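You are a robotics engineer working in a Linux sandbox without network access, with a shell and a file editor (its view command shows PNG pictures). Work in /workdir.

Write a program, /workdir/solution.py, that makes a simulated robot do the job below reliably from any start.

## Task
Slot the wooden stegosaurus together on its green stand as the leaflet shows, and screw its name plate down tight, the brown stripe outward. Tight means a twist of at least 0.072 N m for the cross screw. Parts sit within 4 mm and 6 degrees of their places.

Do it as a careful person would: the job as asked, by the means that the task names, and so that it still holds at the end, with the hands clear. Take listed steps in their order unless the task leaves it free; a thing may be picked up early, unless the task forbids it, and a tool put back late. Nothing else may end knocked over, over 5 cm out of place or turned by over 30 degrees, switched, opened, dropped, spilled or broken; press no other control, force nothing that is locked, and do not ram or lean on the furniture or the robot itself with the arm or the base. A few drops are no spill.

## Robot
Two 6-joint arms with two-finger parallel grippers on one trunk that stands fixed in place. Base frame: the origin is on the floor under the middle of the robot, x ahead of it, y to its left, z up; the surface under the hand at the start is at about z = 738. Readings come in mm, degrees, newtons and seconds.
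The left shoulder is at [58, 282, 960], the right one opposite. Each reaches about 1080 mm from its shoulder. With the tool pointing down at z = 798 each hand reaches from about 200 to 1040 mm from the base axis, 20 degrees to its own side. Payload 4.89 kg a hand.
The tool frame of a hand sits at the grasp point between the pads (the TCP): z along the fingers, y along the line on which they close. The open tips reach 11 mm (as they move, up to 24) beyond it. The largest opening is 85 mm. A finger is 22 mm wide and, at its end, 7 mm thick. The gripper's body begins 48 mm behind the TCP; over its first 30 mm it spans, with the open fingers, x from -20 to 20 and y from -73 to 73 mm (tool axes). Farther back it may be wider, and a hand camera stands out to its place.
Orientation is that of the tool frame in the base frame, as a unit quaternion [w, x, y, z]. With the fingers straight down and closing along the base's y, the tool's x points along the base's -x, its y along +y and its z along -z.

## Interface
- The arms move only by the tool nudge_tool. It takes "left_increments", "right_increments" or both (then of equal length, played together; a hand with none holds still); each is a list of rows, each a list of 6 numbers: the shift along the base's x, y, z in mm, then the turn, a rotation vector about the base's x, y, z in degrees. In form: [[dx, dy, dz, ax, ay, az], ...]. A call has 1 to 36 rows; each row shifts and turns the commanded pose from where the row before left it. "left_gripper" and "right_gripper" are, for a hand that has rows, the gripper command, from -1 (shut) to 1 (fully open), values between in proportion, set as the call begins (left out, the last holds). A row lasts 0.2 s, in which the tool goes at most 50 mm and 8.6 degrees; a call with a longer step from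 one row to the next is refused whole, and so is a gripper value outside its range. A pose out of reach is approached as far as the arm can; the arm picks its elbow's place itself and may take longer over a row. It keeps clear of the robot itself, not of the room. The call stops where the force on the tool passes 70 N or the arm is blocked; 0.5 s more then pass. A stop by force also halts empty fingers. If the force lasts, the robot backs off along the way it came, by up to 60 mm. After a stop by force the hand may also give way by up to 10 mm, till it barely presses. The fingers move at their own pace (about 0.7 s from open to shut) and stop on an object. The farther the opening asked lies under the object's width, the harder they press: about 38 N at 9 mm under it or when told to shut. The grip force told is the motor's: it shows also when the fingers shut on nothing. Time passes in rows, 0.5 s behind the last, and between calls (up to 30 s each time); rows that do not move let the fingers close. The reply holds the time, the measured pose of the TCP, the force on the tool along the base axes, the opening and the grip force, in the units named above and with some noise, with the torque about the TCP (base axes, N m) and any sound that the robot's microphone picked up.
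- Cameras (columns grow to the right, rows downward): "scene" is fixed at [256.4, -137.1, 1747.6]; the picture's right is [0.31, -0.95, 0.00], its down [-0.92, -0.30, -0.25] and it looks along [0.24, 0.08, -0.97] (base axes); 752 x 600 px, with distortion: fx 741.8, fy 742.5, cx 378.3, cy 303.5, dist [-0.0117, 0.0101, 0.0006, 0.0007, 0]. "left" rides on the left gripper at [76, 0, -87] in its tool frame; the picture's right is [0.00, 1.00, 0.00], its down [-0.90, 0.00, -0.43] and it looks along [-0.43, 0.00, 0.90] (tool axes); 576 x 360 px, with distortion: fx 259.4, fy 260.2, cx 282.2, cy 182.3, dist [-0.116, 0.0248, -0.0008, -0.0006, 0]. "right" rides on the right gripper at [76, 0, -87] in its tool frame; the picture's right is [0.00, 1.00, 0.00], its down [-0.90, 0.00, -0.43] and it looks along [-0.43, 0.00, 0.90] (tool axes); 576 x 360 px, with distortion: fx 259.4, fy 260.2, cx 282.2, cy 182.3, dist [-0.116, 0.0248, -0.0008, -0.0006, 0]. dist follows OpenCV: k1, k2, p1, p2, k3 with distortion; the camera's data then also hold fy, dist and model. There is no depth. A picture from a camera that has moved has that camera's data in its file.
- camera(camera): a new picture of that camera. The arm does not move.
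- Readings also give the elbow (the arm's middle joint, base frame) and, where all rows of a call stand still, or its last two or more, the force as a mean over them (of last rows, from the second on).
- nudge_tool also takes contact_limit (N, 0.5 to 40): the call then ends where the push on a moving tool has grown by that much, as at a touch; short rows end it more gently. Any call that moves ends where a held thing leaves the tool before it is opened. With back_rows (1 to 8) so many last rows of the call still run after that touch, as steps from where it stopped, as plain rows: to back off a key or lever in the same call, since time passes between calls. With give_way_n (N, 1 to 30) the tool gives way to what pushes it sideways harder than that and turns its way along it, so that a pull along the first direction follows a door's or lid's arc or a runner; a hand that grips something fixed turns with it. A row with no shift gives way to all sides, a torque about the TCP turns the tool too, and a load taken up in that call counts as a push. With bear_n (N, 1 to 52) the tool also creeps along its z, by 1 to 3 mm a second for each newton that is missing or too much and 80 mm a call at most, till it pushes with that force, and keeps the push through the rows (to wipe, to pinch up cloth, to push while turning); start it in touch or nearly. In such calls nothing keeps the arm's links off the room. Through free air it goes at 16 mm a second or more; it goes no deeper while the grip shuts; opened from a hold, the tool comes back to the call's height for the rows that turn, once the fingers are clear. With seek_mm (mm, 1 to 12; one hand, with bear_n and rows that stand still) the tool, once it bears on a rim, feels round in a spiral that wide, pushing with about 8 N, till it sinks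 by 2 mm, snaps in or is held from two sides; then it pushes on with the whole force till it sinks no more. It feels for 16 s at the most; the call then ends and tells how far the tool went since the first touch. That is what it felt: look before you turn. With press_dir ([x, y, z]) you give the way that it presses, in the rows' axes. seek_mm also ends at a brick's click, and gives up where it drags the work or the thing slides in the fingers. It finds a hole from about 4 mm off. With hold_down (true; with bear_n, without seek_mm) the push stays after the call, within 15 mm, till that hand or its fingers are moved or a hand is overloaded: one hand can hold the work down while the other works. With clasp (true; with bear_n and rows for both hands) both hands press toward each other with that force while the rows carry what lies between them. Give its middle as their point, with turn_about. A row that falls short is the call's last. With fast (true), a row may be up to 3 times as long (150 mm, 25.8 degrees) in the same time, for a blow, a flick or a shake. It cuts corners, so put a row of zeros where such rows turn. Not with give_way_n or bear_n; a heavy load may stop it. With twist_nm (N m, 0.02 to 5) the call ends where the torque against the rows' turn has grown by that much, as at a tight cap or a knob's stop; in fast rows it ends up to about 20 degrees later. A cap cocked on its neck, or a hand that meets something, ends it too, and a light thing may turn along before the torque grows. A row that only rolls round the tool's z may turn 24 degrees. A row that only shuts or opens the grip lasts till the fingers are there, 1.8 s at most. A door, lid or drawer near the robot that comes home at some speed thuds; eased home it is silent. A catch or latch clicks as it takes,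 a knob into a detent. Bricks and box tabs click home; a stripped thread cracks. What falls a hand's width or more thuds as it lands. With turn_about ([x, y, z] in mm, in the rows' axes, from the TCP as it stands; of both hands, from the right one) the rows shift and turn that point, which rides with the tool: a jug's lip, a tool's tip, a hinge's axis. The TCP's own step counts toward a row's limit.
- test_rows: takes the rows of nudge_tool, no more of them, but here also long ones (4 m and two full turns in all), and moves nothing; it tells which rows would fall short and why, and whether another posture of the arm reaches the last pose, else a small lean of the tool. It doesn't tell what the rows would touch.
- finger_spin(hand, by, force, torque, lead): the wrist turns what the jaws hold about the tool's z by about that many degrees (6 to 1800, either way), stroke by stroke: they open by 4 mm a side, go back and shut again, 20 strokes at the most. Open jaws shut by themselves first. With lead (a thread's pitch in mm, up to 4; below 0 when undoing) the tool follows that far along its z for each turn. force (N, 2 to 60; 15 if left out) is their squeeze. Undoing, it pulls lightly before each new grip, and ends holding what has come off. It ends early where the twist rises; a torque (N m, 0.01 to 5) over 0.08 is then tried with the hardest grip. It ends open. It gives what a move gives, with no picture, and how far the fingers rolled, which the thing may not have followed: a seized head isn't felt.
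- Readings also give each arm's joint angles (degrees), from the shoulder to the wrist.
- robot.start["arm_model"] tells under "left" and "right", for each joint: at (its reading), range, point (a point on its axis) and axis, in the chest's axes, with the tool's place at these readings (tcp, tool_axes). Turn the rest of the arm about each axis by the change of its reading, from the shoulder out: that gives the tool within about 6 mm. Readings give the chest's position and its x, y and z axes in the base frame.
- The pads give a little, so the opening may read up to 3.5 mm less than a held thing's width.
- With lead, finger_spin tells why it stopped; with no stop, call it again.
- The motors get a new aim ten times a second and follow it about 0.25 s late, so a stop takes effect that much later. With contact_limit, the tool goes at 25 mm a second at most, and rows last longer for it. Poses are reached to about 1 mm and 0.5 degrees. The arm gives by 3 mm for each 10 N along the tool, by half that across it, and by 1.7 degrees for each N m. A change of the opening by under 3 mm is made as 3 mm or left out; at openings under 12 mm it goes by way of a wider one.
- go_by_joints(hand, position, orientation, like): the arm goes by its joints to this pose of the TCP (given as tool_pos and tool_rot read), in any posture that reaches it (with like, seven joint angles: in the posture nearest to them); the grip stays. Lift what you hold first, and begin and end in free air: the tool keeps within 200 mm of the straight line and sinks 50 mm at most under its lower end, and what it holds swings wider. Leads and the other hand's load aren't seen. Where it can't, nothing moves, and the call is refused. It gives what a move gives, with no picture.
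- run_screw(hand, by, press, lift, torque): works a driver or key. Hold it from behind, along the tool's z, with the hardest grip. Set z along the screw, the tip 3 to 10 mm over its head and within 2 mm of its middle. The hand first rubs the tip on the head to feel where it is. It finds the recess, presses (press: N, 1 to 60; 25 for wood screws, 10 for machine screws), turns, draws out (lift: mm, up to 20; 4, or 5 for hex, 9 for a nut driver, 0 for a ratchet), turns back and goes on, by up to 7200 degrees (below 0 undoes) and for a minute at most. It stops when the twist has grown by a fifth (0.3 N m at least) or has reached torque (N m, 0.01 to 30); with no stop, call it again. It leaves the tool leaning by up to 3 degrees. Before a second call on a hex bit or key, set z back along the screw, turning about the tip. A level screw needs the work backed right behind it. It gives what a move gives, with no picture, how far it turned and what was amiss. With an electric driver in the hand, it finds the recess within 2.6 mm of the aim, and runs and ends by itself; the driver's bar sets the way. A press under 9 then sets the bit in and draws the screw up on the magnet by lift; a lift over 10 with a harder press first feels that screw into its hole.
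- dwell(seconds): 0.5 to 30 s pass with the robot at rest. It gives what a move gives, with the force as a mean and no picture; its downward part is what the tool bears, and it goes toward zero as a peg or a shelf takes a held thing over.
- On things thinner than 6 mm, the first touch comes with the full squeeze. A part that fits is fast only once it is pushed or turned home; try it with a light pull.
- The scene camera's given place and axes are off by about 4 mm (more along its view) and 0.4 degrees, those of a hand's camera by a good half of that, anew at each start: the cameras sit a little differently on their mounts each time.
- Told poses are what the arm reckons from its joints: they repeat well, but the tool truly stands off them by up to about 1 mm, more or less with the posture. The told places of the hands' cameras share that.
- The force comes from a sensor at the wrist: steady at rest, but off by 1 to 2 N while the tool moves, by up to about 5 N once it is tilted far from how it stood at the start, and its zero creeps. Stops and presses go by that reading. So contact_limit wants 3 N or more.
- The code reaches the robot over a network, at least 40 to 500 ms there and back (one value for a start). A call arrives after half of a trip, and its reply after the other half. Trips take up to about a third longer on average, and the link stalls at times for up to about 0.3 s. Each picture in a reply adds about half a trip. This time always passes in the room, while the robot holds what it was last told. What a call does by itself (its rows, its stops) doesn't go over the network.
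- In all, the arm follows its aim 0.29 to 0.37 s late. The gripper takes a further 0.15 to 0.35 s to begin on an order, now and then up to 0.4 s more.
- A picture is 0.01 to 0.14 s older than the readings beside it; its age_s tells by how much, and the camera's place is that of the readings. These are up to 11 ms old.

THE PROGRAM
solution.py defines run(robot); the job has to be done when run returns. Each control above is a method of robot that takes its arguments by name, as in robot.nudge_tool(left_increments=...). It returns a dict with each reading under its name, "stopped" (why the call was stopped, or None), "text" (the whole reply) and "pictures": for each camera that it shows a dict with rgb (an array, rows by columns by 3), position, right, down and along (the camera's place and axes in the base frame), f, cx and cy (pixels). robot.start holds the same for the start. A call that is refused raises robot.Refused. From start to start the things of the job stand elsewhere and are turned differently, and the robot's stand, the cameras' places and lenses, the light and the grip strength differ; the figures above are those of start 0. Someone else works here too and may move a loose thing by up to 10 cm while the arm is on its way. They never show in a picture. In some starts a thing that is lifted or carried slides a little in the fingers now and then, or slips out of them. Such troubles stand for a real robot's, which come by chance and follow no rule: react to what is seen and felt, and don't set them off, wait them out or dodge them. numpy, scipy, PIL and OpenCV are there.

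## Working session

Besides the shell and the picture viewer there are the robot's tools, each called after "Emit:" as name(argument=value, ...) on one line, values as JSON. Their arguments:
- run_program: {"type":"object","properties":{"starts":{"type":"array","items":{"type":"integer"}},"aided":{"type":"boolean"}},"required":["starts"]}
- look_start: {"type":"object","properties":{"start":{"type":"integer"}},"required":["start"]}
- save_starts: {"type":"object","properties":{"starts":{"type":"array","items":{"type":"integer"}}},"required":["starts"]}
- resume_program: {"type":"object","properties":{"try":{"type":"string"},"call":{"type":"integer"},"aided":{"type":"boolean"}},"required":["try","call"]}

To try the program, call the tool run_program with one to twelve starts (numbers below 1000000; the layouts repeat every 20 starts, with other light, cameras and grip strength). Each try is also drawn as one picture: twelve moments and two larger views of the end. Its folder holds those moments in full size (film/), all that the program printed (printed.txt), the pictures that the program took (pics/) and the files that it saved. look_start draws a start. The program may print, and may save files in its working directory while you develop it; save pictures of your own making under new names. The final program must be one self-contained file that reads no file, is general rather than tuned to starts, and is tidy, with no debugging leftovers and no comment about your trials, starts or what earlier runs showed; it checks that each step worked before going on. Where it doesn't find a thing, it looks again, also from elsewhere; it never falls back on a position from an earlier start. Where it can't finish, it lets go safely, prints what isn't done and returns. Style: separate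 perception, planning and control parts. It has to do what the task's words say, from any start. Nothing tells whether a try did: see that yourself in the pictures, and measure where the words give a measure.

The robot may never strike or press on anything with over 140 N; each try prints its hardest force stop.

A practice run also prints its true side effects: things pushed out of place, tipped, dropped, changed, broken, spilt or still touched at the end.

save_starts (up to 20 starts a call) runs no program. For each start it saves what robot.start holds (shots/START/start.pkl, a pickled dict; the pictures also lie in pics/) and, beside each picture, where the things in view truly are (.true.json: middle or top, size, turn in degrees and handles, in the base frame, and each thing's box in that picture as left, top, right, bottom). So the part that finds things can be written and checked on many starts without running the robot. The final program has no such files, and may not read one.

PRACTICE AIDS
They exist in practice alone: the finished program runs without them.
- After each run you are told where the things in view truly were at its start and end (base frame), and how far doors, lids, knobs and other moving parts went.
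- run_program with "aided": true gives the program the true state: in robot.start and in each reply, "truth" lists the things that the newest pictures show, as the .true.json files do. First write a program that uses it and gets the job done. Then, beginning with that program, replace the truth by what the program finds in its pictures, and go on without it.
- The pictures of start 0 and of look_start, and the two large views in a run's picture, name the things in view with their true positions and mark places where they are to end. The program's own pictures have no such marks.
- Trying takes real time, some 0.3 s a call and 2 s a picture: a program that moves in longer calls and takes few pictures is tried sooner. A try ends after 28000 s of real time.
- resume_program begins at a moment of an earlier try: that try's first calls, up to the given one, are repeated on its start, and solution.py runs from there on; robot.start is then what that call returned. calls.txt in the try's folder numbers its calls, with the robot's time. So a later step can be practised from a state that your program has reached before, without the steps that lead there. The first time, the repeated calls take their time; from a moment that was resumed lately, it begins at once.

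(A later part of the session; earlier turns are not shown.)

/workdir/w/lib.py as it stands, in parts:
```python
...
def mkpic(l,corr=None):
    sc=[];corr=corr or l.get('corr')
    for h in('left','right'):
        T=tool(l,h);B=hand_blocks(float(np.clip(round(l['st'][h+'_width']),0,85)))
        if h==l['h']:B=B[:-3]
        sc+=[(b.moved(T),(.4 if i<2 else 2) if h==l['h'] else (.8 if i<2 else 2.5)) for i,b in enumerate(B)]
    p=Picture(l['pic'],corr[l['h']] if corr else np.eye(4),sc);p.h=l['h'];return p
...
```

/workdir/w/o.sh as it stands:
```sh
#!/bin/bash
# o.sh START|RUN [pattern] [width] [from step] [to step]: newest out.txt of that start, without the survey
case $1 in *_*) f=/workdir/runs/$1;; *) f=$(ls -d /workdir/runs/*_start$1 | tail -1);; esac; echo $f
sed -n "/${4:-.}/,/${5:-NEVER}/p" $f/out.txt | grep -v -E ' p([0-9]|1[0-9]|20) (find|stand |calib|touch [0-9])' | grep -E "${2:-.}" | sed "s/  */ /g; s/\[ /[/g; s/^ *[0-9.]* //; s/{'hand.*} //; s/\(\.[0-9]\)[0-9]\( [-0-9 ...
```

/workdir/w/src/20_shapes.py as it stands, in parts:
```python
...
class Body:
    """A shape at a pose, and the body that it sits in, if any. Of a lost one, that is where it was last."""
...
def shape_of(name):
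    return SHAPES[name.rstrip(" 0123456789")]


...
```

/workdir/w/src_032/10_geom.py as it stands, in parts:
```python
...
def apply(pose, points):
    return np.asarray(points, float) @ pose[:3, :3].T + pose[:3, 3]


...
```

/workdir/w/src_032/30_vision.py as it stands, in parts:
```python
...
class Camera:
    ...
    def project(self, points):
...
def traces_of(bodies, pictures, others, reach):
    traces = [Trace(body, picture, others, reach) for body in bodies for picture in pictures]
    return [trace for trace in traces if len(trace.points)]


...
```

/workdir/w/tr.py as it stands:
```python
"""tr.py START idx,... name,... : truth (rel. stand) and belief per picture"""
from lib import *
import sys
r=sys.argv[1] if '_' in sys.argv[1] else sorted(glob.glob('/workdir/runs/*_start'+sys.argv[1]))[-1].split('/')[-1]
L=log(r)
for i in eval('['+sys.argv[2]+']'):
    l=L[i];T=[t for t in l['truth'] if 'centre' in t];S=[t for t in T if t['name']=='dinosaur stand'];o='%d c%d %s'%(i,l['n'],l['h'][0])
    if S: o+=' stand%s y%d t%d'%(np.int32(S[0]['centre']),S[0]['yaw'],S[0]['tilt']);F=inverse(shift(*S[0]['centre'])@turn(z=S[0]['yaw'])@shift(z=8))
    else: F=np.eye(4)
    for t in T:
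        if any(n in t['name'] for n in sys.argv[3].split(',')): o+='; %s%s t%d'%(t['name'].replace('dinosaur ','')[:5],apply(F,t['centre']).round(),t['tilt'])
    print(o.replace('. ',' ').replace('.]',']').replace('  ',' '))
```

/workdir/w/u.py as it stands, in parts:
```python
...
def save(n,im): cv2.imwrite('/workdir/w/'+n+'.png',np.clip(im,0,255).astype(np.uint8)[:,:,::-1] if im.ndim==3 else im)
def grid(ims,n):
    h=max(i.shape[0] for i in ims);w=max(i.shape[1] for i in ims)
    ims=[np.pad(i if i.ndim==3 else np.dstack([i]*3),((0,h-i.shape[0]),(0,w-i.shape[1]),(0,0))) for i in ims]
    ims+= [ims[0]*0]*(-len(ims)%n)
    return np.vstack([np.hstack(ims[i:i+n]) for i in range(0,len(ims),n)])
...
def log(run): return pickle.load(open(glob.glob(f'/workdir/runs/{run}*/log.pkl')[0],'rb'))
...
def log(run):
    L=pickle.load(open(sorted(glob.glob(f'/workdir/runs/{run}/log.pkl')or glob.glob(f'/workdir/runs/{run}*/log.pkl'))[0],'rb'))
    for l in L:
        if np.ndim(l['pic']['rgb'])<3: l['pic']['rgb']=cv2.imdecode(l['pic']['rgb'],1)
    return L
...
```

Emit:
run_program(starts=[44,45,50,21,43,49], aided=true)

```text
start 44: the program ran to its end; ended at 1570 s after 581 calls; force stops 0; side effects: none; picture: runs/035_start44/film.png
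truly, at the start (base frame, mm): dinosaur stand middle [611.0, -16.0, 740.0], turned -103.0 degrees; short leg frame middle [506.0, -257.0, 778.0], turned -13.0 degrees; tall leg frame middle [607.0, 153.0, 786.0], turned -25.0 degrees; red rib middle [523.0, 192.0, 775.0], turned -25.0 degrees; orange rib middle [462.0, -246.0, 785.0], turned -13.0 degrees; yellow rib middle [565.0, 172.0, 780.0], turned -25.0 degrees; blue rib middle [482.0, 211.0, 768.0], turned -25.0 degrees; tail spike piece middle [417.0, -236.0, 760.0], turned -13.0 degrees; dinosaur backbone middle [738.0, -56.0, 784.0], turned -101.0 degrees; dinosaur head middle [570.0, 299.0, 743.0], turned 131.0 degrees; name plate middle [492.0, 60.0, 754.0], turned -109.0 degrees; cross screw middle [617.0, 304.0, 735.0], turned -177.0 degrees; cross screw middle [687.0, -309.0, 735.0], turned 76.0 degrees; stubby screwdriver middle [424.0, -132.0, 784.0], turned 67.0 degrees; backbone rest middle [740.0, -42.0, 762.0], turned -101.0 degrees; slotted stand middle [462.0, -246.0, 739.0], turned -103.0 degrees
truly, at the end (base frame, mm): dinosaur stand middle [630.0, -56.0, 740.0], turned -98.0 degrees; short leg frame middle [658.0, 6.0, 778.0], turned 82.0 degrees; tall leg frame middle [640.0, -121.0, 786.0], turned -98.0 degrees; red rib middle [654.0, -26.0, 850.0], turned -97.0 degrees; orange rib middle [462.0, -246.0, 785.0], turned -13.0 degrees; yellow rib middle [565.0, 172.0, 780.0], turned -25.0 degrees; blue rib middle [482.0, 211.0, 768.0], turned -25.0 degrees; tail spike piece middle [417.0, -236.0, 760.0], turned -13.0 degrees; dinosaur backbone middle [647.0, -70.0, 820.0], turned -98.0 degrees; dinosaur head middle [570.0, 299.0, 743.0], turned 131.0 degrees; name plate middle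 [588.0, -50.0, 750.0], turned -98.0 degrees; cross screw middle [582.0, -88.0, 748.0], turned -9.0 degrees; cross screw middle [593.0, -12.0, 748.0], turned -42.0 degrees; corrugated card middle [501.0, -482.0, 746.0], turned -99.0 degrees; daisy blotter middle [590.0, -497.0, 745.0], turned -99.0 degrees; drying rest middle [590.0, -497.0, 738.0], turned -99.0 degrees
Couldn't fit the red rib: the right arm didn't get there (it fell short).
Not done: fit red rib

start 45: the program ran to its end; ended at 1546 s after 514 calls; force stops 0; side effects: none; picture: runs/035_start45/film.png
truly, at the start (base frame, mm): dinosaur stand middle [734.0, -125.0, 741.0], turned -70.0 degrees; short leg frame middle [924.0, -342.0, 779.0], turned 0.0 degrees; tall leg frame middle [819.0, 176.0, 787.0], turned 17.0 degrees; red rib middle [731.0, 149.0, 776.0], turned 17.0 degrees; orange rib middle [878.0, -343.0, 786.0], turned 0.0 degrees; yellow rib middle [775.0, 163.0, 781.0], turned 17.0 degrees; blue rib middle [687.0, 136.0, 769.0], turned 17.0 degrees; tail spike piece middle [832.0, -343.0, 761.0], turned 0.0 degrees; dinosaur backbone middle [871.0, -109.0, 785.0], turned -80.0 degrees; dinosaur head middle [807.0, 75.0, 744.0], turned 82.0 degrees; name plate middle [595.0, -55.0, 755.0], turned -86.0 degrees; cross screw middle [733.0, 35.0, 736.0], turned 103.0 degrees; cross screw middle [553.0, 10.0, 736.0], turned -123.0 degrees; stubby screwdriver middle [608.0, -259.0, 785.0], turned 90.0 degrees; purple two-by-two brick middle [673.0, 382.0, 744.0], turned -75.0 degrees; yellow two-by-two sloped brick middle [659.0, 445.0, 744.0], turned 100.0 degrees
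truly, at the end (base frame, mm): dinosaur stand middle [725.0, -133.0, 741.0], turned -73.0 degrees; short leg frame middle [725.0, -66.0, 779.0], turned 107.0 degrees; tall leg frame middle [761.0, -189.0, 787.0], turned 107.0 degrees; red rib middle [734.0, -96.0, 839.0], turned -74.0 degrees; orange rib middle [743.0, -127.0, 846.0], turned 106.0 degrees; yellow rib middle [752.0, -158.0, 846.0], turned -74.0 degrees; blue rib middle [770.0, -220.0, 831.0], turned -74.0 degrees; tail spike piece middle [780.0, -252.0, 827.0], turned 107.0 degrees; dinosaur backbone middle [747.0, -140.0, 821.0], turned -74.0 degrees; dinosaur head middle [703.0, 6.0, 822.0], turned -74.0 degrees; name plate middle [684.0, -145.0, 751.0], turned -73.0 degrees; cross screw middle [673.0, -109.0, 749.0], turned 24.0 degrees; cross screw middle [694.0, -182.0, 749.0], turned 18.0 degrees; pink two-by-three brick middle [519.0, 400.0, 744.0], turned -77.0 degrees; yellow two-by-three building plate middle [584.0, 419.0, 738.0], turned -76.0 degrees; white two-by-three brick middle [601.0, 342.0, 744.0], turned -78.0 degrees
All done.

start 50: the program ran to its end; ended at 2010 s after 767 calls; force stops 0; side effects: dino base on the floor; dino rib on the floor; dino rib on the floor; dino rib on the floor; dino leg tall on the floor; dino rib on the floor; picture: runs/035_start50/film.png
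truly, at the start (base frame, mm): dinosaur stand middle [696.0, -62.0, 747.0], turned 90.0 degrees; short leg frame middle [655.0, -352.0, 785.0], turned -30.0 degrees; tall leg frame middle [775.0, 162.0, 793.0], turned 2.0 degrees; red rib middle [683.0, 158.0, 782.0], turned 2.0 degrees; orange rib middle [615.0, -329.0, 792.0], turned -30.0 degrees; yellow rib middle [729.0, 160.0, 787.0], turned 2.0 degrees; blue rib middle [637.0, 156.0, 775.0], turned 2.0 degrees; tail spike piece middle [575.0, -307.0, 767.0], turned -30.0 degrees; dinosaur backbone middle [833.0, -30.0, 791.0], turned -84.0 degrees; dinosaur head middle [664.0, 247.0, 750.0], turned 77.0 degrees; name plate middle [580.0, -7.0, 761.0], turned -99.0 degrees; cross screw middle [595.0, 89.0, 742.0], turned 165.0 degrees; cross screw middle [771.0, -280.0, 742.0], turned 152.0 degrees; red round brick middle [745.0, 374.0, 750.0], turned 91.0 degrees; white two-by-three brick middle [661.0, 410.0, 750.0], turned -89.0 degrees; purple two-by-two brick middle [740.0, 436.0, 750.0], turned -86.0 degrees
truly, at the end (base frame, mm): dinosaur stand middle [425.0, 571.0, 60.0], turned 41.0 degrees; short leg frame middle [343.0, 564.0, 34.0], turned -136.0 degrees; tall leg frame middle [442.0, 649.0, 34.0], turned 40.0 degrees; red rib middle [319.0, 634.0, 25.0], turned 46.0 degrees; orange rib middle [336.0, 662.0, 24.0], turned -134.0 degrees; yellow rib middle [358.0, 685.0, 24.0], turned 46.0 degrees; blue rib middle [414.0, 721.0, 25.0], turned 46.0 degrees; tail spike piece middle [588.0, 74.0, 763.0], turned -60.0 degrees; dinosaur backbone middle [364.0, 654.0, 27.0], turned 46.0 degrees; dinosaur head middle [-276.0, 345.0, 10.0], turned 52.0 degrees; name plate middle [418.0, 580.0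, 102.0], turned 41.0 degrees; pink two-by-three brick middle [592.0, 482.0, 750.0], turned -88.0 degrees; stubby screwdriver middle [549.0, -206.0, 791.0], turned 78.0 degrees; yellow two-by-three building plate middle [659.0, 489.0, 744.0], turned -87.0 degrees; white two-by-three brick middle [661.0, 410.0, 750.0], turned -89.0 degrees; slotted stand middle [614.0, -329.0, 746.0], turned -120.0 degrees
Couldn't check the tail spikes: the stand wasn't found.
Not done: check tail spikes

start 21: the program ran to its end; ended at 236 s after 128 calls; force stops 0; side effects: none; picture: runs/035_start21/film.png
truly, at the start (base frame, mm): dinosaur stand middle [545.0, 64.0, 742.0], turned -83.0 degrees; short leg frame middle [631.0, -146.0, 780.0], turned 14.0 degrees; tall leg frame middle [599.0, 320.0, 789.0], turned 4.0 degrees; red rib middle [507.0, 313.0, 777.0], turned 4.0 degrees; orange rib middle [586.0, -157.0, 787.0], turned 14.0 degrees; yellow rib middle [553.0, 316.0, 783.0], turned 4.0 degrees; blue rib middle [461.0, 309.0, 770.0], turned 4.0 degrees; tail spike piece middle [541.0, -168.0, 762.0], turned 14.0 degrees; dinosaur backbone middle [680.0, 134.0, 786.0], turned -84.0 degrees; dinosaur head middle [489.0, 221.0, 746.0], turned -4.0 degrees; name plate middle [406.0, 87.0, 756.0], turned -75.0 degrees; cross screw middle [631.0, 89.0, 738.0], turned 32.0 degrees; cross screw middle [750.0, 36.0, 738.0], turned 136.0 degrees; stubby screwdriver middle [459.0, -110.0, 786.0], turned 101.0 degrees; red round brick middle [540.0, 527.0, 746.0], turned 98.0 degrees; slotted stand middle [530.0, 314.0, 741.0], turned -86.0 degrees
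truly, at the end (base frame, mm): dinosaur stand middle [545.0, 64.0, 742.0], turned -83.0 degrees; short leg frame middle [631.0, -146.0, 780.0], turned 14.0 degrees; tall leg frame middle [599.0, 320.0, 789.0], turned 4.0 degrees; red rib middle [507.0, 313.0, 777.0], turned 4.0 degrees; orange rib middle [586.0, -157.0, 787.0], turned 14.0 degrees; yellow rib middle [553.0, 316.0, 783.0], turned 4.0 degrees; blue rib middle [461.0, 309.0, 770.0], turned 4.0 degrees; tail spike piece middle [541.0, -168.0, 762.0], turned 14.0 degrees; dinosaur backbone middle [680.0, 134.0, 786.0], turned -84.0 degrees; dinosaur head middle [489.0, 221.0, 746.0], turned -4.0 degrees; name plate middle [501.0, 60.0, 752.0], turned -83.0 degrees; cross screw middle [631.0, 89.0, 738.0], turned 32.0 degrees; cross screw middle [750.0, 36.0, 738.0], turned 136.0 degrees; white two-by-three brick middle [453.0, 551.0, 746.0], turned -82.0 degrees; red round brick middle [540.0, 527.0, 746.0], turned 98.0 degrees; pink two-by-three brick middle [375.0, 615.0, 746.0], turned -81.0 degrees
Couldn't fit the name plate: the name plate doesn't sit right.
Not done: fit name plate

start 43: the program ran to its end; ended at 273 s after 125 calls; force stops 0; side effects: none; picture: runs/035_start43/film.png
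truly, at the start (base frame, mm): dinosaur stand middle [773.0, -34.0, 745.0], turned -80.0 degrees; short leg frame middle [730.0, -266.0, 783.0], turned 39.0 degrees; tall leg frame middle [819.0, 213.0, 791.0], turned -20.0 degrees; red rib middle [732.0, 244.0, 780.0], turned -20.0 degrees; orange rib middle [694.0, -295.0, 790.0], turned 39.0 degrees; yellow rib middle [775.0, 229.0, 785.0], turned -20.0 degrees; blue rib middle [689.0, 260.0, 773.0], turned -20.0 degrees; tail spike piece middle [658.0, -324.0, 765.0], turned 39.0 degrees; dinosaur backbone middle [916.0, 21.0, 789.0], turned -81.0 degrees; dinosaur head middle [766.0, 126.0, 748.0], turned -170.0 degrees; name plate middle [622.0, 58.0, 759.0], turned -88.0 degrees; cross screw middle [681.0, -113.0, 740.0], turned 151.0 degrees; cross screw middle [849.0, -272.0, 741.0], turned 171.0 degrees; stubby screwdriver middle [630.0, -146.0, 789.0], turned 88.0 degrees; slotted stand middle [754.0, 237.0, 744.0], turned -110.0 degrees; fittings stand middle [626.0, -38.0, 755.0], turned -88.0 degrees
truly, at the end (base frame, mm): dinosaur stand middle [773.0, -34.0, 745.0], turned -80.0 degrees; short leg frame middle [730.0, -266.0, 783.0], turned 39.0 degrees; tall leg frame middle [819.0, 213.0, 791.0], turned -20.0 degrees; red rib middle [732.0, 244.0, 780.0], turned -20.0 degrees; orange rib middle [694.0, -295.0, 790.0], turned 39.0 degrees; yellow rib middle [775.0, 229.0, 785.0], turned -20.0 degrees; blue rib middle [689.0, 260.0, 773.0], turned -20.0 degrees; tail spike piece middle [658.0, -324.0, 765.0], turned 39.0 degrees; dinosaur backbone middle [916.0, 21.0, 789.0], turned -81.0 degrees; dinosaur head middle [766.0, 126.0, 748.0], turned -170.0 degrees; name plate middle [651.0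, 145.0, 739.0], turned 59.0 degrees; cross screw middle [681.0, -113.0, 740.0], turned 151.0 degrees; cross screw middle [849.0, -272.0, 741.0], turned 171.0 degrees; pink two-by-three brick middle [662.0, 514.0, 749.0], turned -87.0 degrees; white two-by-three brick middle [733.0, 443.0, 749.0], turned -88.0 degrees
Couldn't fit the name plate: the name plate isn't where it was.
Not done: fit name plate

start 49: the program ran to its end; ended at 46 s after 22 calls; force stops 0; side effects: none; picture: runs/035_start49/film.png
truly, at the start (base frame, mm): dinosaur stand middle [879.0, -117.0, 743.0], turned -97.0 degrees; short leg frame middle [912.0, -369.0, 781.0], turned -23.0 degrees; tall leg frame middle [931.0, 127.0, 790.0], turned 0.0 degrees; red rib middle [839.0, 126.0, 778.0], turned 0.0 degrees; orange rib middle [870.0, -351.0, 788.0], turned -23.0 degrees; yellow rib middle [885.0, 126.0, 784.0], turned 0.0 degrees; blue rib middle [793.0, 126.0, 771.0], turned 0.0 degrees; tail spike piece middle [828.0, -333.0, 763.0], turned -23.0 degrees; dinosaur backbone middle [1012.0, -105.0, 787.0], turned -91.0 degrees; dinosaur head middle [721.0, 4.0, 747.0], turned -158.0 degrees; name plate middle [773.0, -132.0, 757.0], turned -96.0 degrees; cross screw middle [681.0, -318.0, 739.0], turned 107.0 degrees; cross screw middle [884.0, 17.0, 739.0], turned 11.0 degrees; stubby screwdriver middle [750.0, -335.0, 788.0], turned 80.0 degrees; fittings stand middle [762.0, -228.0, 753.0], turned -96.0 degrees; slotted stand middle [862.0, 126.0, 742.0], turned -90.0 degrees
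truly, at the end (base frame, mm): dinosaur stand middle [879.0, -117.0, 743.0], turned -97.0 degrees; short leg frame middle [912.0, -369.0, 781.0], turned -23.0 degrees; tall leg frame middle [931.0, 127.0, 790.0], turned 0.0 degrees; red rib middle [839.0, 126.0, 778.0], turned 0.0 degrees; orange rib middle [870.0, -351.0, 788.0], turned -23.0 degrees; yellow rib middle [885.0, 126.0, 784.0], turned 0.0 degrees; blue rib middle [793.0, 126.0, 771.0], turned 0.0 degrees; tail spike piece middle [828.0, -333.0, 763.0], turned -23.0 degrees; dinosaur backbone middle [1012.0, -105.0, 787.0], turned -91.0 degrees; dinosaur head middle [721.0, 4.0, 747.0], turned -158.0 degrees; name plate middle [773.0, -132.0, 757.0], turned -96.0 degrees; cross screw middle [681.0, -318.0, 739.0], turned 107.0 degrees; cross screw middle [884.0, 17.0, 739.0], turned 11.0 degrees; stubby screwdriver middle [750.0, -335.0, 788.0], turned 80.0 degrees
Couldn't find the kit: the left arm didn't get there (it fell short).
Not done: find kit
```

```bash
cd /workdir/w; ./o.sh 035_start50 . 175 'STEP fit tail' | grep -v "TRUTH\|STEP check" | head -60
```

```text
/workdir/runs/035_start50
c489 p142 STEP fit tail spikes
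c489 p142 plan tail spikes left [0.0 19.0 54.4 | 180.0 0.0 90.0] 0.83
c492 p143 hover tail spikes 0.72 [573.7 -306.5 742.4 | 0.0 -0.0 -30.3] [-1.0 -1.0 0.0 | 0.0 -0.0 -0.2]
c495 p143 grasp tail spikes 4.8 5.00 [-0.8 -1.3 0.6]
c501 p145 sighted [0.1 0.5 0.7 | -0.2 -0.1 0.0] [0.3 0.5 0.6 0.7 0.5 0.3] [-1.9 0.2 -0.3 | 0.7 -0.3 0.0]
c504 p147 sighted [-0.2 -0.2 -0.5 | 0.2 0.1 -0.0] [0.1 0.5 0.6 0.7 0.5 0.1] [-2.0 0.2 -0.2 | 0.7 -0.2 -0.0]
c510 p148 bear red rib right [666.7 -89.6 922.3 | -180.0 0.0 -176.8] [1.4 0.2 -14.9] [-0.3 -0.4 10.5]
c511 p149 swayed [0.1 0.0 -0.0 | 0.0 0.0 0.0] [0.1 0.1 -0.0 | 0.0 0.0 0.0]
c512 p149 tap [-0.3 0.0 13.7 | -0.1 -0.2 0.1] [-0.3 -0.7 1.1]
c514 p149 tap [0.3 -0.1 13.8 | -0.1 -0.1 0.1] [-1.4 -1. 1.6]
c516 p149 tap [-2.1 -0.7 14.2 | -0.1 -0.2 0.1] [-0.5 -0.6 1.1]
c524 p152 sighted [0.0 0.8 0.4 | 1.2 0.0 -0.0] [0.1 0.5 0.6 0.7 0.5 0.5] [0.1 -0.1 2.3 | 0.2 -2.6 -0.1]
c530 p153 bear red rib right [666.2 -90.3 923.3 | -180.0 0.0 -147.2] [0.0 0.0 -14.6] [-1.7 -1.5 13.1]
c533 p154 tap [-2.3 0.2 6.4 | -0.1 -0.0 -0.3] [-0.3 -0.8 -1. ]
c534 p154 pressed [-2.5 -0.1 6.1 | -0.3 0.0 -0.1] [-0.7 -1.3 -0.8]
c535 p154 pressed [-2.5 -0.1 6.0 | -0.0 0.5 -0.3] [-0.8 -1.7 -0.8]
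c536 p154 pressed [-2.5 0.3 5.9 | -0.2 0.3 -0.1] [-0.4 -1.1 -1.1]
c544 p157 seated tail spikes 0.42 [-2.5 -0.6 14.1 | -0.1 -0.0 -1.7] backbone 0.55 [-1.7 -0.0 0.1 | 0.2 -0.4 0.0]
c550 p157 bear red rib right [666.8 -87.8 922.4 | 180.0 0.0 172.6] [0.8 0.5 -15.0] [-0.6 -0.3 12.3]
c556 p157 bear red rib left [666.8 -87.8 922.4 | 180.0 0.0 178.8] [0.6 -0.8 -14.8] [-1.4 -0.9 11.7]
c564 p160 inspected backbone 0.61 [-0.8 0.7 0.3 | 1.0 -0.2 0.1]
c564 p160 inspected tail spikes 0.65 [-2.1 -0.1 14.4 | -0.0 -2.6 0.1]
c564 p160 TROUBLE the tail spikes isn't home
c564 p160 STEP fit tail spikes
c564 p160 plan tail spikes left [0.0 19.0 54.4 | 180.0 0.0 90.0] 0.83
c568 p161 hover tail spikes 0.75 [676.7 72.7 823.0 | 1.0 -2.7 86.1] [-1.7 -0.3 0.0 | -0.0 0.1 -0.7]
c571 p161 grasp tail spikes 5.2 5.00 [-0.3 -2. 0.4]
c578 p163 sighted [0.0 -0.2 0.5 | -1.0 -0.0 0.0] [0.3 0.3 0.4 0.6 0.4 0.3] [4.7 -0.2 6.9 | 0.2 -5.7 -0.3]
c581 p165 sighted [-0.1 0.4 1.2 | 1.3 0.0 -0.0] [0.1 0.3 0.4 0.5 0.1 0.2] [3.2 -0.3 6.6 | 0.1 -5.8 -0.2]
c587 p166 bear red rib right [665.3 -83.8 925.4 | 180.0 0.0 151.4] [0.6 -0.3 -13.3] [-0.9 -1. 11. ]
c589 p167 tap [-0.5 0.9 16.5 | -0.0 -0.0 0.0] [-1.4 -0.7 1.2]
c591 p167 tap [1.0 0.9 18.3 | -0.0 0.0 0.0] [-1. -1.8 0.1]
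c593 p167 tap [-0.2 1.1 14.6 | -0.1 -0.1 0.2] [-0.8 -0.6 -0.4]
c601 p170 sighted [-0.0 -0.3 -2.1 | -0.3 0.0 -0.0] [0.1 0.4 0.6 0.5 0.1 0.5] [3.1 0.1 6.0 | 0.5 -5.2 -0.0]
c607 p171 bear red rib right [666.3 -76.5 925.4 | 168.0 0.0 -178.2] [0.7 0.0 -17.5] [-1. -1.7 11.5]
c609 p172 tap [-3.0 -0.7 20.5 | -0.1 0.8 -0.6] [-1.3 -4.4 -1.3]
c611 p172 tap [0.2 -0.5 19.4 | -0.1 0.1 -0.1] [-0.7 -6.7 -1.6]
c613 p172 tap [-0.9 -0.8 19.1 | -0.3 -0.0 0.1] [-0.6 -4.4 -0.4]
c615 p172 tap [-0.6 1.4 5.6 | 0.0 0.3 -0.0] [-1.1 -7.5 1.7]
c616 p172 pressed [-1.1 1.1 -0.3 | -0.0 0.3 -0.0] [-1.1 -8.8 6.8]
c619 p172 TROUBLE the right arm didn't get there (it fell short)
c620 p172 STEP fit tail spikes
c624 p172 bear backbone right [669.1 -47.1 944.2 | 180.0 0.0 174.3] [1.0 0.2 -19.9] [-0.4 0.5 15.9]
c631 p175 inspected short legs 0.66 [0.0 -0.1 -0.3 | 0.0 -2.3 -0.1]
c631 p175 inspected tall legs 0.55 [0.0 0.2 0.1 | -0.0 -1.8 0.0]
c631 p175 inspected backbone 0.58 [-2.2 1.1 0.2 | 1.2 -0.2 0.3]
c631 p175 STEP fit head
c631 p175 plan head right [4.0 0.0 29.2 | 180.0 0.0 180.0] 0.00
c634 p176 hover head 0.75 [664.3 246.8 738.5 | -0.0 0.0 76.3] [-0.4 0.6 -0.1 | -0.0 0.0 -1.5]
c637 p176 grasp head 22.0 22 [-0.3 -0.1 0.5]
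c644 p178 sighted [-0.5 0.1 1.2 | -0.0 -1.7 -0.0] [0.7 0.5 0.6 0.5 0.6 0.4] [-2.7 0.4 0.4 | 1.0 -0.0 0.1]
c647 p180 sighted [-0.2 -0.1 -0.1 | 0.0 0.5 0.0] [0.7 0.5 0.5 0.5 0.5 0.5] [-2.5 -0.2 0.3 | 0.2 -0.1 0.1]
c653 p183 sighted [0.2 0.0 -0.1 | -0.0 0.3 -0.0] [0.7 0.6 0.5 0.4 0.4 0.5] [-2.7 0.6 0.2 | 1.3 -0.0 0.1]
c653 p183 tap [0.0 0.0 6.3 | -1.3 -0.0 -0.7] [-0.4 -0.5 0.5]
c654 p183 pressed [0.2 -0.5 -0.9 | -1.2 -0.1 -0.7] [-0.3 0.1 3. ]
c658 p185 seated head 0.66 [0.6 0.2 -1.6 | 1.5 -3.1 0.1] backbone 0.54 [-2.2 0.6 0.2 | 1.1 -0.1 0.0]
c665 p188 inspected short legs 0.60 [0.1 0.1 0.0 | -0.0 -2.0 -0.0]
c665 p188 inspected tall legs 0.56 [0.0 0.3 0.2 | -0.1 -1.5 0.0]
c665 p188 inspected backbone 0.55 [-1.6 1.2 1.0 | 1.2 -0.6 0.3]
```

```bash
cd /workdir/w; ./o.sh 035_start50 . 175 'inspected tail spikes 0.[0-9]* ' | grep -v "TRUTH\|find" | awk -F'[c ]' '$2>=665' | sed -n 8,36p; python tr.py 035_start50 "145,146,148,150,151,153,155,157,161,162,172,174" "tail,backb"| sed 's/; backb\[[^]]*\] t0$//'; cat > t30.py <<'E'
from lib import *
L=log('035_start50');ims=[]
for i in (145,146,148,150,151,153,155,156,157,158,173,174):
    l=L[i];p=mkpic(l);S=L[i+1]['bodies'];B=[Body(n,shape_of(n),S[n]) for n in('backbone','tail spikes','blue rib')]
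    c=np.round(p.project(apply(S['backbone'],(130,0,52)))).astype(int);h=50
    im=cv2.resize(np.pad(np.clip(p.rgb,0,255).astype(np.uint8),((99,99),(99,99),(0,0)))[c[1]-h+99:c[1]+h+99,c[0]-h+99:c[0]+h+99],(400,400),interpolation=cv2.INTER_CUBIC)
    for t in traces_of(B[:2],[p],B,1):
        for x,y in np.round((t.pixels-c+h+.5)*4-.5).astype(int):
            if 0<=x<399 and 0<=y<399: im[y:y+2,x:x+2]=(0,255,255)
    cv2.putText(im,str(i),(4,16),0,.55,(255,255,0),2);ims.append(im)
save('a',grid(ims,4))
E
python t30.py
```

```text
c665 p188 inspected tail spikes 0.42 [0.7 -1.5 12.9 | 0.7 0.4 1.1]
c665 p188 inspected head 0.67 [0.3 0.1 -0.8 | -0.1 -1.4 0.1]
c665 p188 STEP check tall legs
c665 p188 STEP check backbone
c665 p188 STEP check red rib
c665 p188 STEP check orange rib
c665 p188 STEP check yellow rib
c665 p188 STEP check blue rib
c665 p188 STEP check tail spikes
c670 p188 bear red rib right [667.2 -78.5 921.8 | 180.0 0.0 172.9] [-0.2 0.0 -14.3] [-0.8 1.1 11.4]
c673 p188 bear tail spikes left [670.7 86.7 887.1 | 180.0 40.0 175.9] [-0.2 0.9 -22.1] [-2.9 -2.5 5.7]
c682 p191 inspected backbone 0.63 [-2.1 0.9 0.3 | 1.3 -0.2 0.1]
c682 p191 inspected tail spikes 0.61 [0.3 -0.0 6.1 | 1.1 -1.2 -0.4]
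c682 p191 TROUBLE the tail spikes isn't home
c682 p191 STEP check tail spikes
c688 p194 inspected short legs 0.59 [0.1 0.0 -0.0 | -0.0 -2.4 -0.0]
c688 p194 inspected tall legs 0.55 [0.1 0.1 0.1 | 0.0 -1.7 0.1]
c688 p194 inspected backbone 0.59 [-2.1 1.0 0.6 | 1.1 -0.2 0.1]
c688 p194 inspected red rib 0.56 [1.0 -0.8 -0.4 | -0.7 -1.7 -0.3]
c688 p194 inspected orange rib 0.51 [-0.0 0.1 0.6 | 0.3 -0.0 0.9]
c688 p194 inspected yellow rib 0.57 [0.4 -0.6 0.6 | -0.2 -0.5 -0.0]
c688 p194 inspected blue rib 0.62 [0.0 -0.7 0.1 | -0.5 -0.3 0.2]
c688 p194 inspected tail spikes 0.55 [0.5 -0.5 6.1 | 0.9 -1.7 -0.0]
c688 p194 inspected head 0.61 [0.0 0.1 -0.9 | 0.2 -1.4 -0.0]
c688 p194 plan tail spikes left [0.0 19.0 54.4 | 180.0 0.0 90.0] 0.83
c692 p195 hover tail spikes 0.63 [677.3 83.8 814.3 | 2.1 -1.9 85.8] [-1.7 -0.3 0.0 | -0.0 0.0 -0.3]
c695 p195 grasp tail spikes 5.2 5.00 [-0.3 -0.7 0.9]
c702 p197 sighted [0.0 0.1 0.4 | -0.4 -0.0 0.0] [0.2 0.2 0.5 0.5 0.1 0.3] [1.5 -0.7 6.3 | 0.0 -5.0 -0.2]
c705 p199 sighted [-0.0 -0.1 -0.1 | -0.1 0.0 -0.0] [0.2 0.1 0.6 0.5 0.0 0.1] [1.7 0.4 5.4 | 0.3 -4.9 0.0]
145 c503 l stand[688 -55 747] y87 t0; tail [128 18 105] t1; backb[12 19 72] t1
146 c504 r stand[688 -55 747] y87 t0; tail [128 18 105] t1; backb[12 19 72] t1
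148 c511 l stand[688 -55 747] y87 t0; tail [128 19 106] t1; backb[12 19 72] t1
150 c523 l stand[688 -54 747] y87 t0; tail [125 18 107] t0; backb[12 19 75] t2
151 c524 r stand[688 -54 747] y87 t0; tail [125 18 107] t0; backb[12 19 75] t2
153 c531 l stand[688 -53 747] y87 t0; tail [125 18 108] t1; backb[12 19 75] t3
155 c543 l stand[688 -54 747] y87 t0; tail [125 18 92] t3; backb[13 19 72] t0
157 c560 r stand[688 -54 747] y87 t0; tail [126 18 92] t3; backb[13 19 72] t1
161 c577 r stand[688 -44 747] y86 t0; tail [120 19 116] t1; backb[ 8 20 81] t7
162 c578 l stand[688 -44 747] y86 t0; tail [120 19 116] t1; backb[ 8 19 81] t7
172 c627 r stand[688 -44 747] y86 t0; tail [127 18 94] t1; backb[12 20 72] t1
174 c631 r stand[688 -44 747] y86 t0; tail [127 18 94] t1; backb[12 20 72] t1
```

View /workdir/w/a.png

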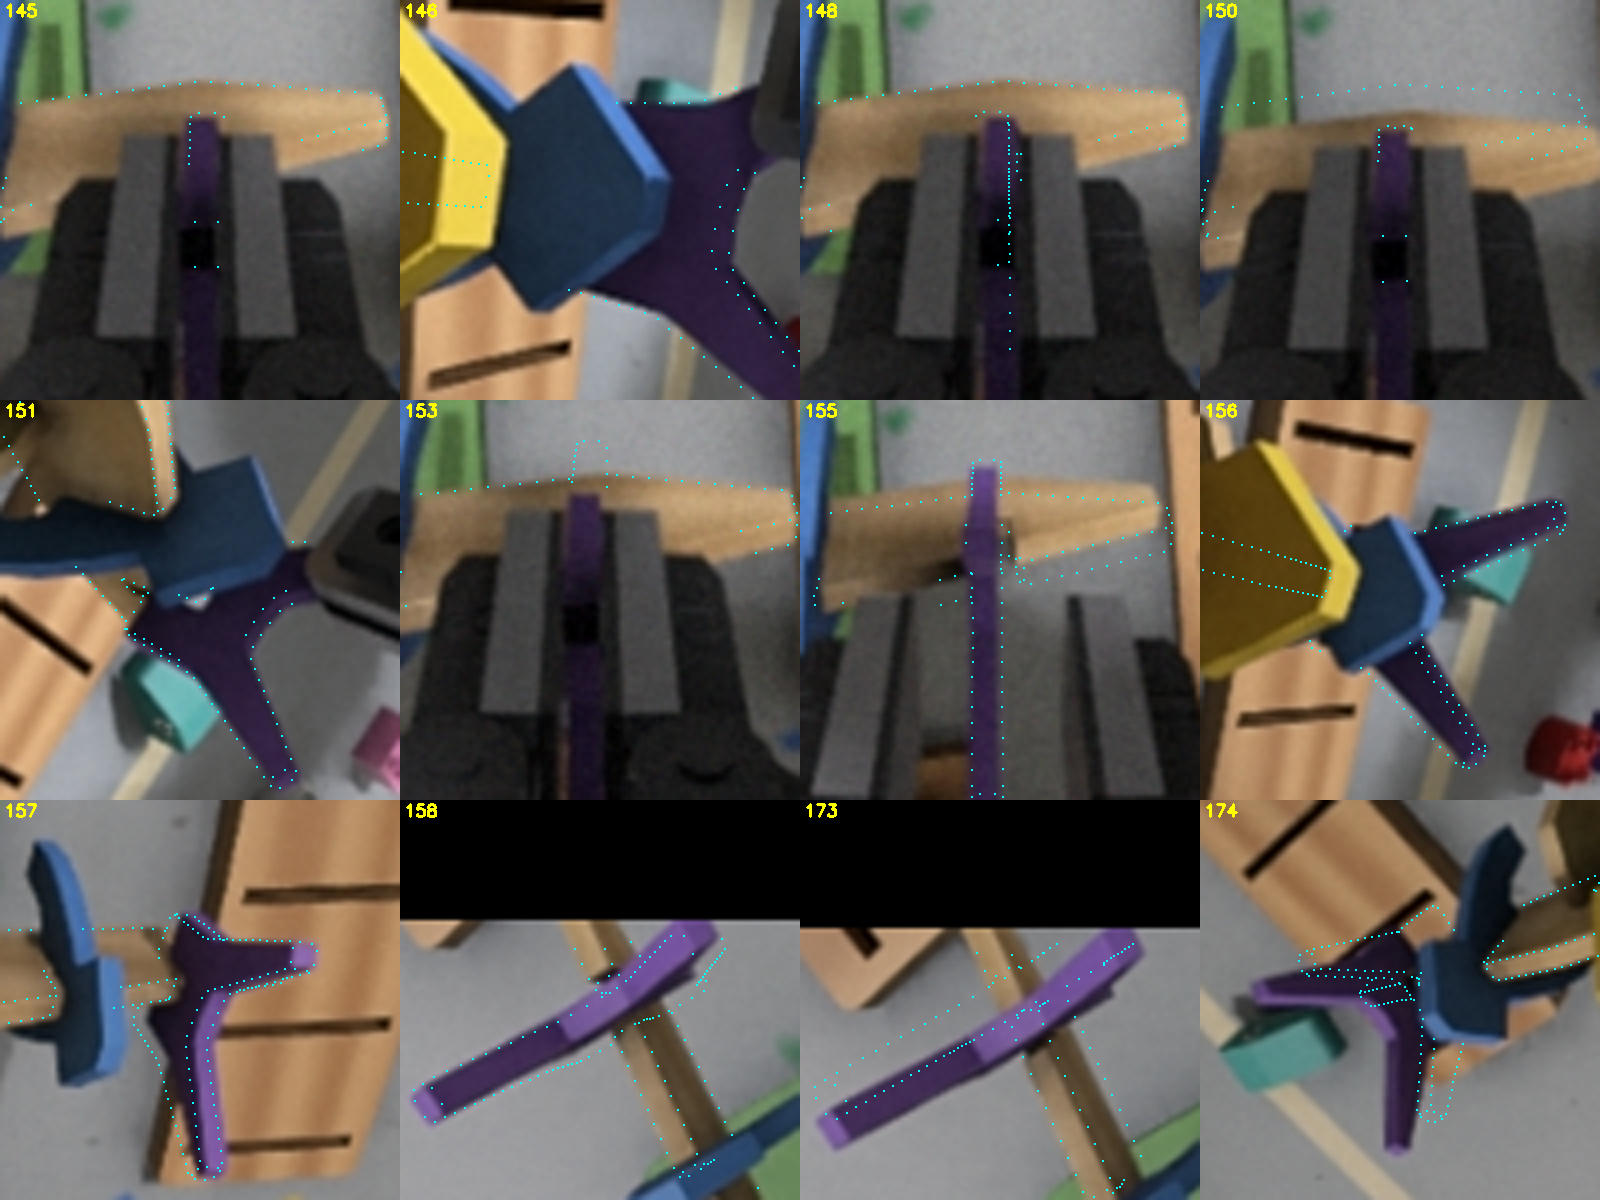

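```bash
cd /workdir/w; ./o.sh 035_start50 . 150 | grep -v "TRUTH\|find" | awk -F'[c ]' '$2>=706' | sed -n 2,16p; grep -h "thud" ../runs/035_start50/calls.log | cut -c1-200 | head -3; for s in 44 45 50; do ./o.sh 035_start$s 'touch \[|swept|bridge|hangs|swayed' 100; done; ./o.sh 035_start44 . 200 'STEP fit red' | grep -v TRUTH | cut -c1-170| head -30; grep -h "c61[89] " ../runs/035_start50/calls.log | cut -c1-250; tail -n 8 ../runs/035_start49/calls.log | cut -c1-200;  ./o.sh 035_start49 . 300 | head
```

```text
c713 p201 tap [-8.5 0.7 38.8 | -0.0 -1.6 -0.0] [-0.8 -4.3 -0.8]
c714 p201 tap [-7.4 0.8 35.6 | 0.1 -0.4 -0.0] [-0.4 -7.9 -0.9]
c715 p201 tap [-8.0 0.0 32.1 | -0.2 0.6 -0.2] [-0.5 -6.5 0.2]
c717 p201 TROUBLE the right arm didn't get there (it fell short)
c718 p201 STEP check tail spikes
c719 p201 > nudge_tool {} ['heard: thud, thud, thud, thud']
c720 p201 > nudge_tool {} ['heard: thud']
c725 p204 TROUBLE the stand isn't where it was
c725 p204 STEP check tail spikes
c761 p222 TROUBLE the stand wasn't found
c767 p222 cpu 218.26
c719 nudge_tool left {'left_increments': [-230.8, 383.7, 156.5, -0.0, -0.0, 5.4, 13]} [430.3, 479.5, 1078.5] [-0.9, -0.8, 0.6] [0.14, -0.13, 0.01] 4.8 None thud, thud, thud, thud
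c720 nudge_tool right {'right_increments': [-25.5, 37.3, 54.8, 0.0, -8.2, -0.9, 3]} [637.6, -32.6, 994.1] [-1.0, -0.7, 0.3] [0.11, -0.13, 0.0] 0.0 None thud
/workdir/runs/035_start44
c186 p47 hangs 0.40 [0. -0.7 -1.6]
c238 p59 hangs 0.50 [0.1 -0.2 -1.6]
c268 p62 hangs 0.50 [-0.3 -0.7 -1.8]
c286 p65 hangs 0.50 [-0.4 -0.7 -1.7]
c414 p93 touch [-3.5 2.4 24.8 | -0.0 -1.0 0.1] [-0.3 -0.3 0.9]
c415 p93 swept [3.7 3.3 20.2 | 0.1 0.1 -0.0] [-0.2 1. 4.8]
c420 p97 bridge [-0.0 1.7 11.6 | 0.1 -0.7 0.1] [0. 0.6 0.6]
c422 p97 hangs 0.50 [0. -1.1 -4.5]
c433 p101 touch [-4.9 2.8 19.5 | 0.1 -0.8 -0.1] [0.1 -0.6 -2.5]
c434 p101 swept [4.3 2.9 19.8 | -0.1 -0.2 -0.1] [0.3 -0.6 1.9]
c439 p105 bridge [-1.2 1.1 13.0 | 0.2 0.1 0.0] [0.6 -0.8 -1.4]
c447 p107 touch [-5.9 3.1 20.2 | -0.0 -0.5 0.2] [0.7 -1.9 -2.1]
c448 p107 swept [4.3 2.1 19.5 | -0.1 -0.2 0.1] [0.3 -0.1 1.1]
c453 p111 bridge [-0.3 0.4 12.3 | 0.5 -0.1 0.2] [1.4 -0.6 -1.9]
c467 p115 touch [-4.2 3.0 20.3 | -0.2 -0.6 0.0] [0.9 -1.3 -1.9]
c468 p115 swept [4.1 2.7 18.2 | 0.3 0.0 -0.1] [0.8 -0.9 -2.7]
c473 p119 bridge [-0.3 2.4 12.6 | -0.1 -0.4 0.7] [0.5 -1.1 -2.2]
c475 p119 hangs 2.80 [0.5 -1.4 -4.4]
c486 p123 touch [-4.1 2.7 25.9 | 0.1 -1.0 -0.0] [0.2 -0.8 0.4]
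c487 p123 swept [3.3 3.1 20.1 | 0.2 0.0 -0.0] [-0.5 1. 4.9]
c492 p127 bridge [0.0 2.1 12.0 | 0.1 -0.1 0.1] [-0.2 -0.3 0.8]
c494 p127 hangs 1.20 [0. -0.8 -3.1]
c504 p131 touch [-6.1 3.3 26.1 | 0.3 -1.0 -0.0] [0. -1.1 -0.5]
c505 p131 swept [3.5 2.9 20.1 | 0.1 0.2 -0.0] [1.5 -0.3 3.4]
c510 p135 bridge [-1.6 -0.0 5.0 | -0.0 0.3 -0.2] [1.3 0.2 4.7]
c535 p142 hangs 0.40 [0.1 -0.7 -3.5]
/workdir/runs/035_start45
c323 p79 touch [-3.2 2.9 24.8 | 0.0 -0.8 0.3] [0.3 0. 0.8]
c324 p79 swept [3.9 3.6 20.5 | 0.2 0.0 -0.1] [-1. 1.9 5.4]
c329 p83 bridge [-1.0 0.7 5.4 | 0.1 0.1 -0.0] [-0.2 1.6 3.3]
c421 p113 swayed [-0.0 0.0 0.0 | 0.0 0.0 -0.0] [0.1 -0.0 0.0 | 0.0 0.0 0.0]
c453 p123 swayed [0.1 0.0 0.0 | -0.0 0.0 0.0] [0.2 0.2 0.0 | 0.0 0.0 -0.0]
/workdir/runs/035_start50
c230 p62 hangs 0.10 [-0.4 0.4 -1.1]
c346 p93 touch [-3.6 2.7 24.1 | -0.2 -0.7 0.0] [0. -0.7 1. ]
c347 p93 swept [4.8 3.6 18.7 | 0.1 -0.1 0.0] [-0.2 -1.2 1.8]
c352 p97 bridge [0.0 1.7 12.1 | 0.2 -0.3 -0.2] [-0.5 -1. 0.5]
c360 p99 touch [-3.9 3.0 24.8 | -0.1 -0.9 -0.2] [0. -0.5 0.6]
c361 p99 swept [3.9 3.4 18.6 | 0.3 0.1 0.3] [0. -0.9 1.8]
c366 p103 bridge [1.3 0.8 9.4 | -0.0 -3.0 0.3] [-0.4 -1.4 0.4]
c374 p105 touch [-5.7 3.1 24.8 | 0.2 -0.9 -0.1] [-0.1 -0.3 0.6]
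c375 p105 swept [4.6 3.1 19.6 | 0.1 -0.1 -0.2] [-0.7 -1.1 2.9]
c380 p109 bridge [-1.0 -0.8 3.8 | -0.1 0.7 0.2] [-0.2 0.9 2.2]
c479 p139 swayed [-0.0 -0.0 0.0 | 0.0 0.0 0.0] [0.1 0.0 0.0 | 0.0 0.0 0.0]
c511 p149 swayed [0.1 0.0 -0.0 | 0.0 0.0 0.0] [0.1 0.1 -0.0 | 0.0 0.0 0.0]
/workdir/runs/035_start44
c515 p137 STEP fit red rib
c515 p137 plan red rib right [0.0 0.0 84.4 | 180.0 0.0 -90.0] 0.50
c518 p138 hover red rib 0.86 [524.1 191.8 735.0 | -0.0 0.0 -24.2] [0.7 0.0 0.0 | -0.0 0.0 0.0]
c521 p138 grasp red rib 4.8 5.00 [-0.1 -0.9 -0.2]
c528 p140 sighted [0.4 -0.1 0.6 | -0.3 -0.2 0.1] [0.7 0.7 0.6 0.6 0.6 0.7] [-1.5 -0.1 0.6 | -0.0 -0.1 0.0]
c531 p142 sighted [-0.6 -0.0 -0.1 | 0.2 0.2 -0.2] [0.7 0.7 0.6 0.6 0.6 0.6] [-1.3 -0.0 0.2 | 0.0 -0.0 0.0]
c533 p142 tap [-0.2 0.8 9.8 | -0.2 0.1 -0.2] [0.1 -0.6 -0.8]
c535 p142 hangs 0.40 [0.1 -0.7 -3.5]
c540 p144 sighted [-0.2 -0.4 0.3 | 0.8 0.1 -0.1] [0.7 0.6 0.5 0.3 0.5 0.0] [3.0 0.7 5.1 | 2.0 4.9 0.0]
c542 p144 tap [-0.3 -0.2 5.4 | 0.2 0.3 -0.1] [1.5 1.1 3.3]
c543 p144 pressed [0.1 -0.1 4.1 | 0.1 0.1 -0.1] [1.5 -1.8 -1.5]
c544 p144 pressed [-0.0 -0.3 4.3 | 0.6 0.8 -0.1] [0.8 -1.5 -0.9]
c545 p144 pressed [0.0 -0.3 4.3 | 0.1 0.3 -0.1] [0.6 -1.9 -1.3]
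c549 p146 seated red rib 0.66 [-2.2 -0.1 13.0 | -0.1 5.0 -1.0] backbone 0.59 [3.5 0.6 1.5 | 0.8 -0.6 0.5]
c554 p146 bear red rib right [651.6 -28.6 928.3 | 180.0 0.0 173.5] [0.3 0.6 -15.3] [1.2 -0.7 15.2]
c555 p146 TROUBLE the right arm didn't get there (it fell short)
c555 p146 STEP fit red rib
c558 p146 bear backbone right [648.5 -56.2 898.3 | 180.0 0.0 172.2] [1.1 0.6 -15.2] [-1.3 -3.1 16.1]
c559 p146 TROUBLE the right arm didn't get there (it fell short)
c560 p146 STEP fit red rib
c563 p146 bear backbone right [648.5 -56.2 898.3 | 180.0 0.0 172.2] [0.6 -0.5 -14.9] [-1. -4. 16.5]
c571 p149 inspected short legs 0.55 [-0.3 0.1 -0.1 | -0.0 2.8 0.1]
c571 p149 inspected tall legs 0.58 [0.1 0.0 -0.0 | -0.1 -1.9 -0.0]
c571 p149 inspected backbone 0.58 [-2.8 -0.1 0.3 | -0.2 -0.1 0.3]
c575 p149 bear red rib right [652.8 -28.7 927.1 | 180.0 0.0 173.6] [0.7 1.3 -14.3] [0.7 -0.4 15.3]
c576 p149 TROUBLE the right arm didn't get there (it fell short)
c576 p149 STEP fit red rib
c579 p149 bear red rib right [652.8 -28.7 927.1 | 180.0 0.0 173.6] [1.3 1.2 -14.3] [0. -0.1 15.1]
c580 p149 TROUBLE the right arm didn't get there (it fell short)
c618 nudge_tool left {'left_increments': [-0.3, -0.6, 44.4, -0.9, -0.1, -0.2, 6]} [659.6, 89.7, 920.1] [0.4, -1.0, -0.5] [0.17, 0.05, 0.02] 18.8 None None
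c619 nudge_tool right {'right_increments': [0.0, 0.0, 40.0, 0.0, 0.0, 0.0, 5]} [666.2, -76.0, 937.4] [-1.0, -0.9, 0.4] [0.12, -0.11, -0.02] 0.0 None None
c14 nudge_tool left {'left_increments': [3.6, 37.1, 8.8, -2.7, 9.1, 48.3, 8]} [853.3, -50.1, 908.3] [0.6, 0.1, 1.1] [-0.01, 0.09, -0.02] 85.0 None None
c16 nudge_tool left {'left_increments': [-0.0, -0.4, 169.8, -0.0, -0.0, 0.0, 6], 'left_gripper': 1.0} [851.1, -49.2, 1032.2] [0.4, 1.1, 0.6] [-0.15, 0.07, -0.04] 85.0 None None
c17 nudge_tool left {'left_increments': [0.0, 0.0, 30.0, 0.0, 0.0, 0.0, 9], 'contact_limit': 15.0} [849.0, -47.7, 1043.0] [1.0, 1.3, 0.9] [-0.18, 0.17, -0.05] 85.0 None None
c18 nudge_tool left {'left_increments': [0.0, 0.0, 35.0, 0.0, 0.0, 0.0, 1], 'left_gripper': 1.0} [847.3, -47.1, 1054.5] [0.7, 0.6, 0.9] [-0.08, 0.14, -0.03] 85.0 None None
c19 nudge_tool left {'left_increments': [0.0, 0.0, 30.0, 0.0, 0.0, 0.0, 9], 'contact_limit': 15.0} [845.5, -46.4, 1060.7] [0.8, 1.0, 1.3] [-0.13, 0.13, -0.04] 85.0 None None
c20 nudge_tool left {'left_increments': [0.0, 0.0, 17.3, 0.0, 0.0, 0.0, 1], 'left_gripper': 1.0} [844.0, -44.9, 1068.3] [0.3, 0.8, 1.0] [-0.09, 0.06, -0.05] 85.0 None None
c21 nudge_tool left {'left_increments': [0.0, 0.0, 30.0, 0.0, 0.0, 0.0, 9], 'contact_limit': 15.0} [843.3, -44.1, 1075.2] [0.7, 0.9, 1.1] [-0.12, 0.13, -0.05] 85.0 None None
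c22 nudge_tool left {'left_increments': [-413.3, 524.1, 2.8, 15.7, 9.8, -88.1, 17]} [429.7, 480.3, 1078.1] [0.4, -0.1, 0.2] [0.02, 0.06, 0.0] 85.0 None None
/workdir/runs/035_start49
c0 p0 STEP find kit
c15 p6 TROUBLE the left arm has no free way
c15 p6 STEP find kit
c16 p6 > nudge_tool {'left_gripper': 1.0} ['left hand out of reach, approached as far as the arm can: row 4 (row 4: joint 3 at its end (1 is at the shoulder); short by 12.0 mm and 0.0 degrees)']
c16 p6 TROUBLE the left arm didn't get there (it fell short)
c17 p6 > nudge_tool {'contact_limit': 15.0} ['left hand out of reach, approached as far as the arm can: row 4 (row 4: joint 3 at its end (1 is at the shoulder); short by 5.0 mm and 0.0 degrees)']
c17 p6 STEP find kit
c18 p6 > nudge_tool {'left_gripper': 1.0} ['left hand out of reach, approached as far as the arm can: row 1 (row 1: joint 3 at its end (1 is at the shoulder); short by 24.0 mm and 0.0 degrees)']
c18 p6 TROUBLE the left arm didn't get there (it fell short)
```

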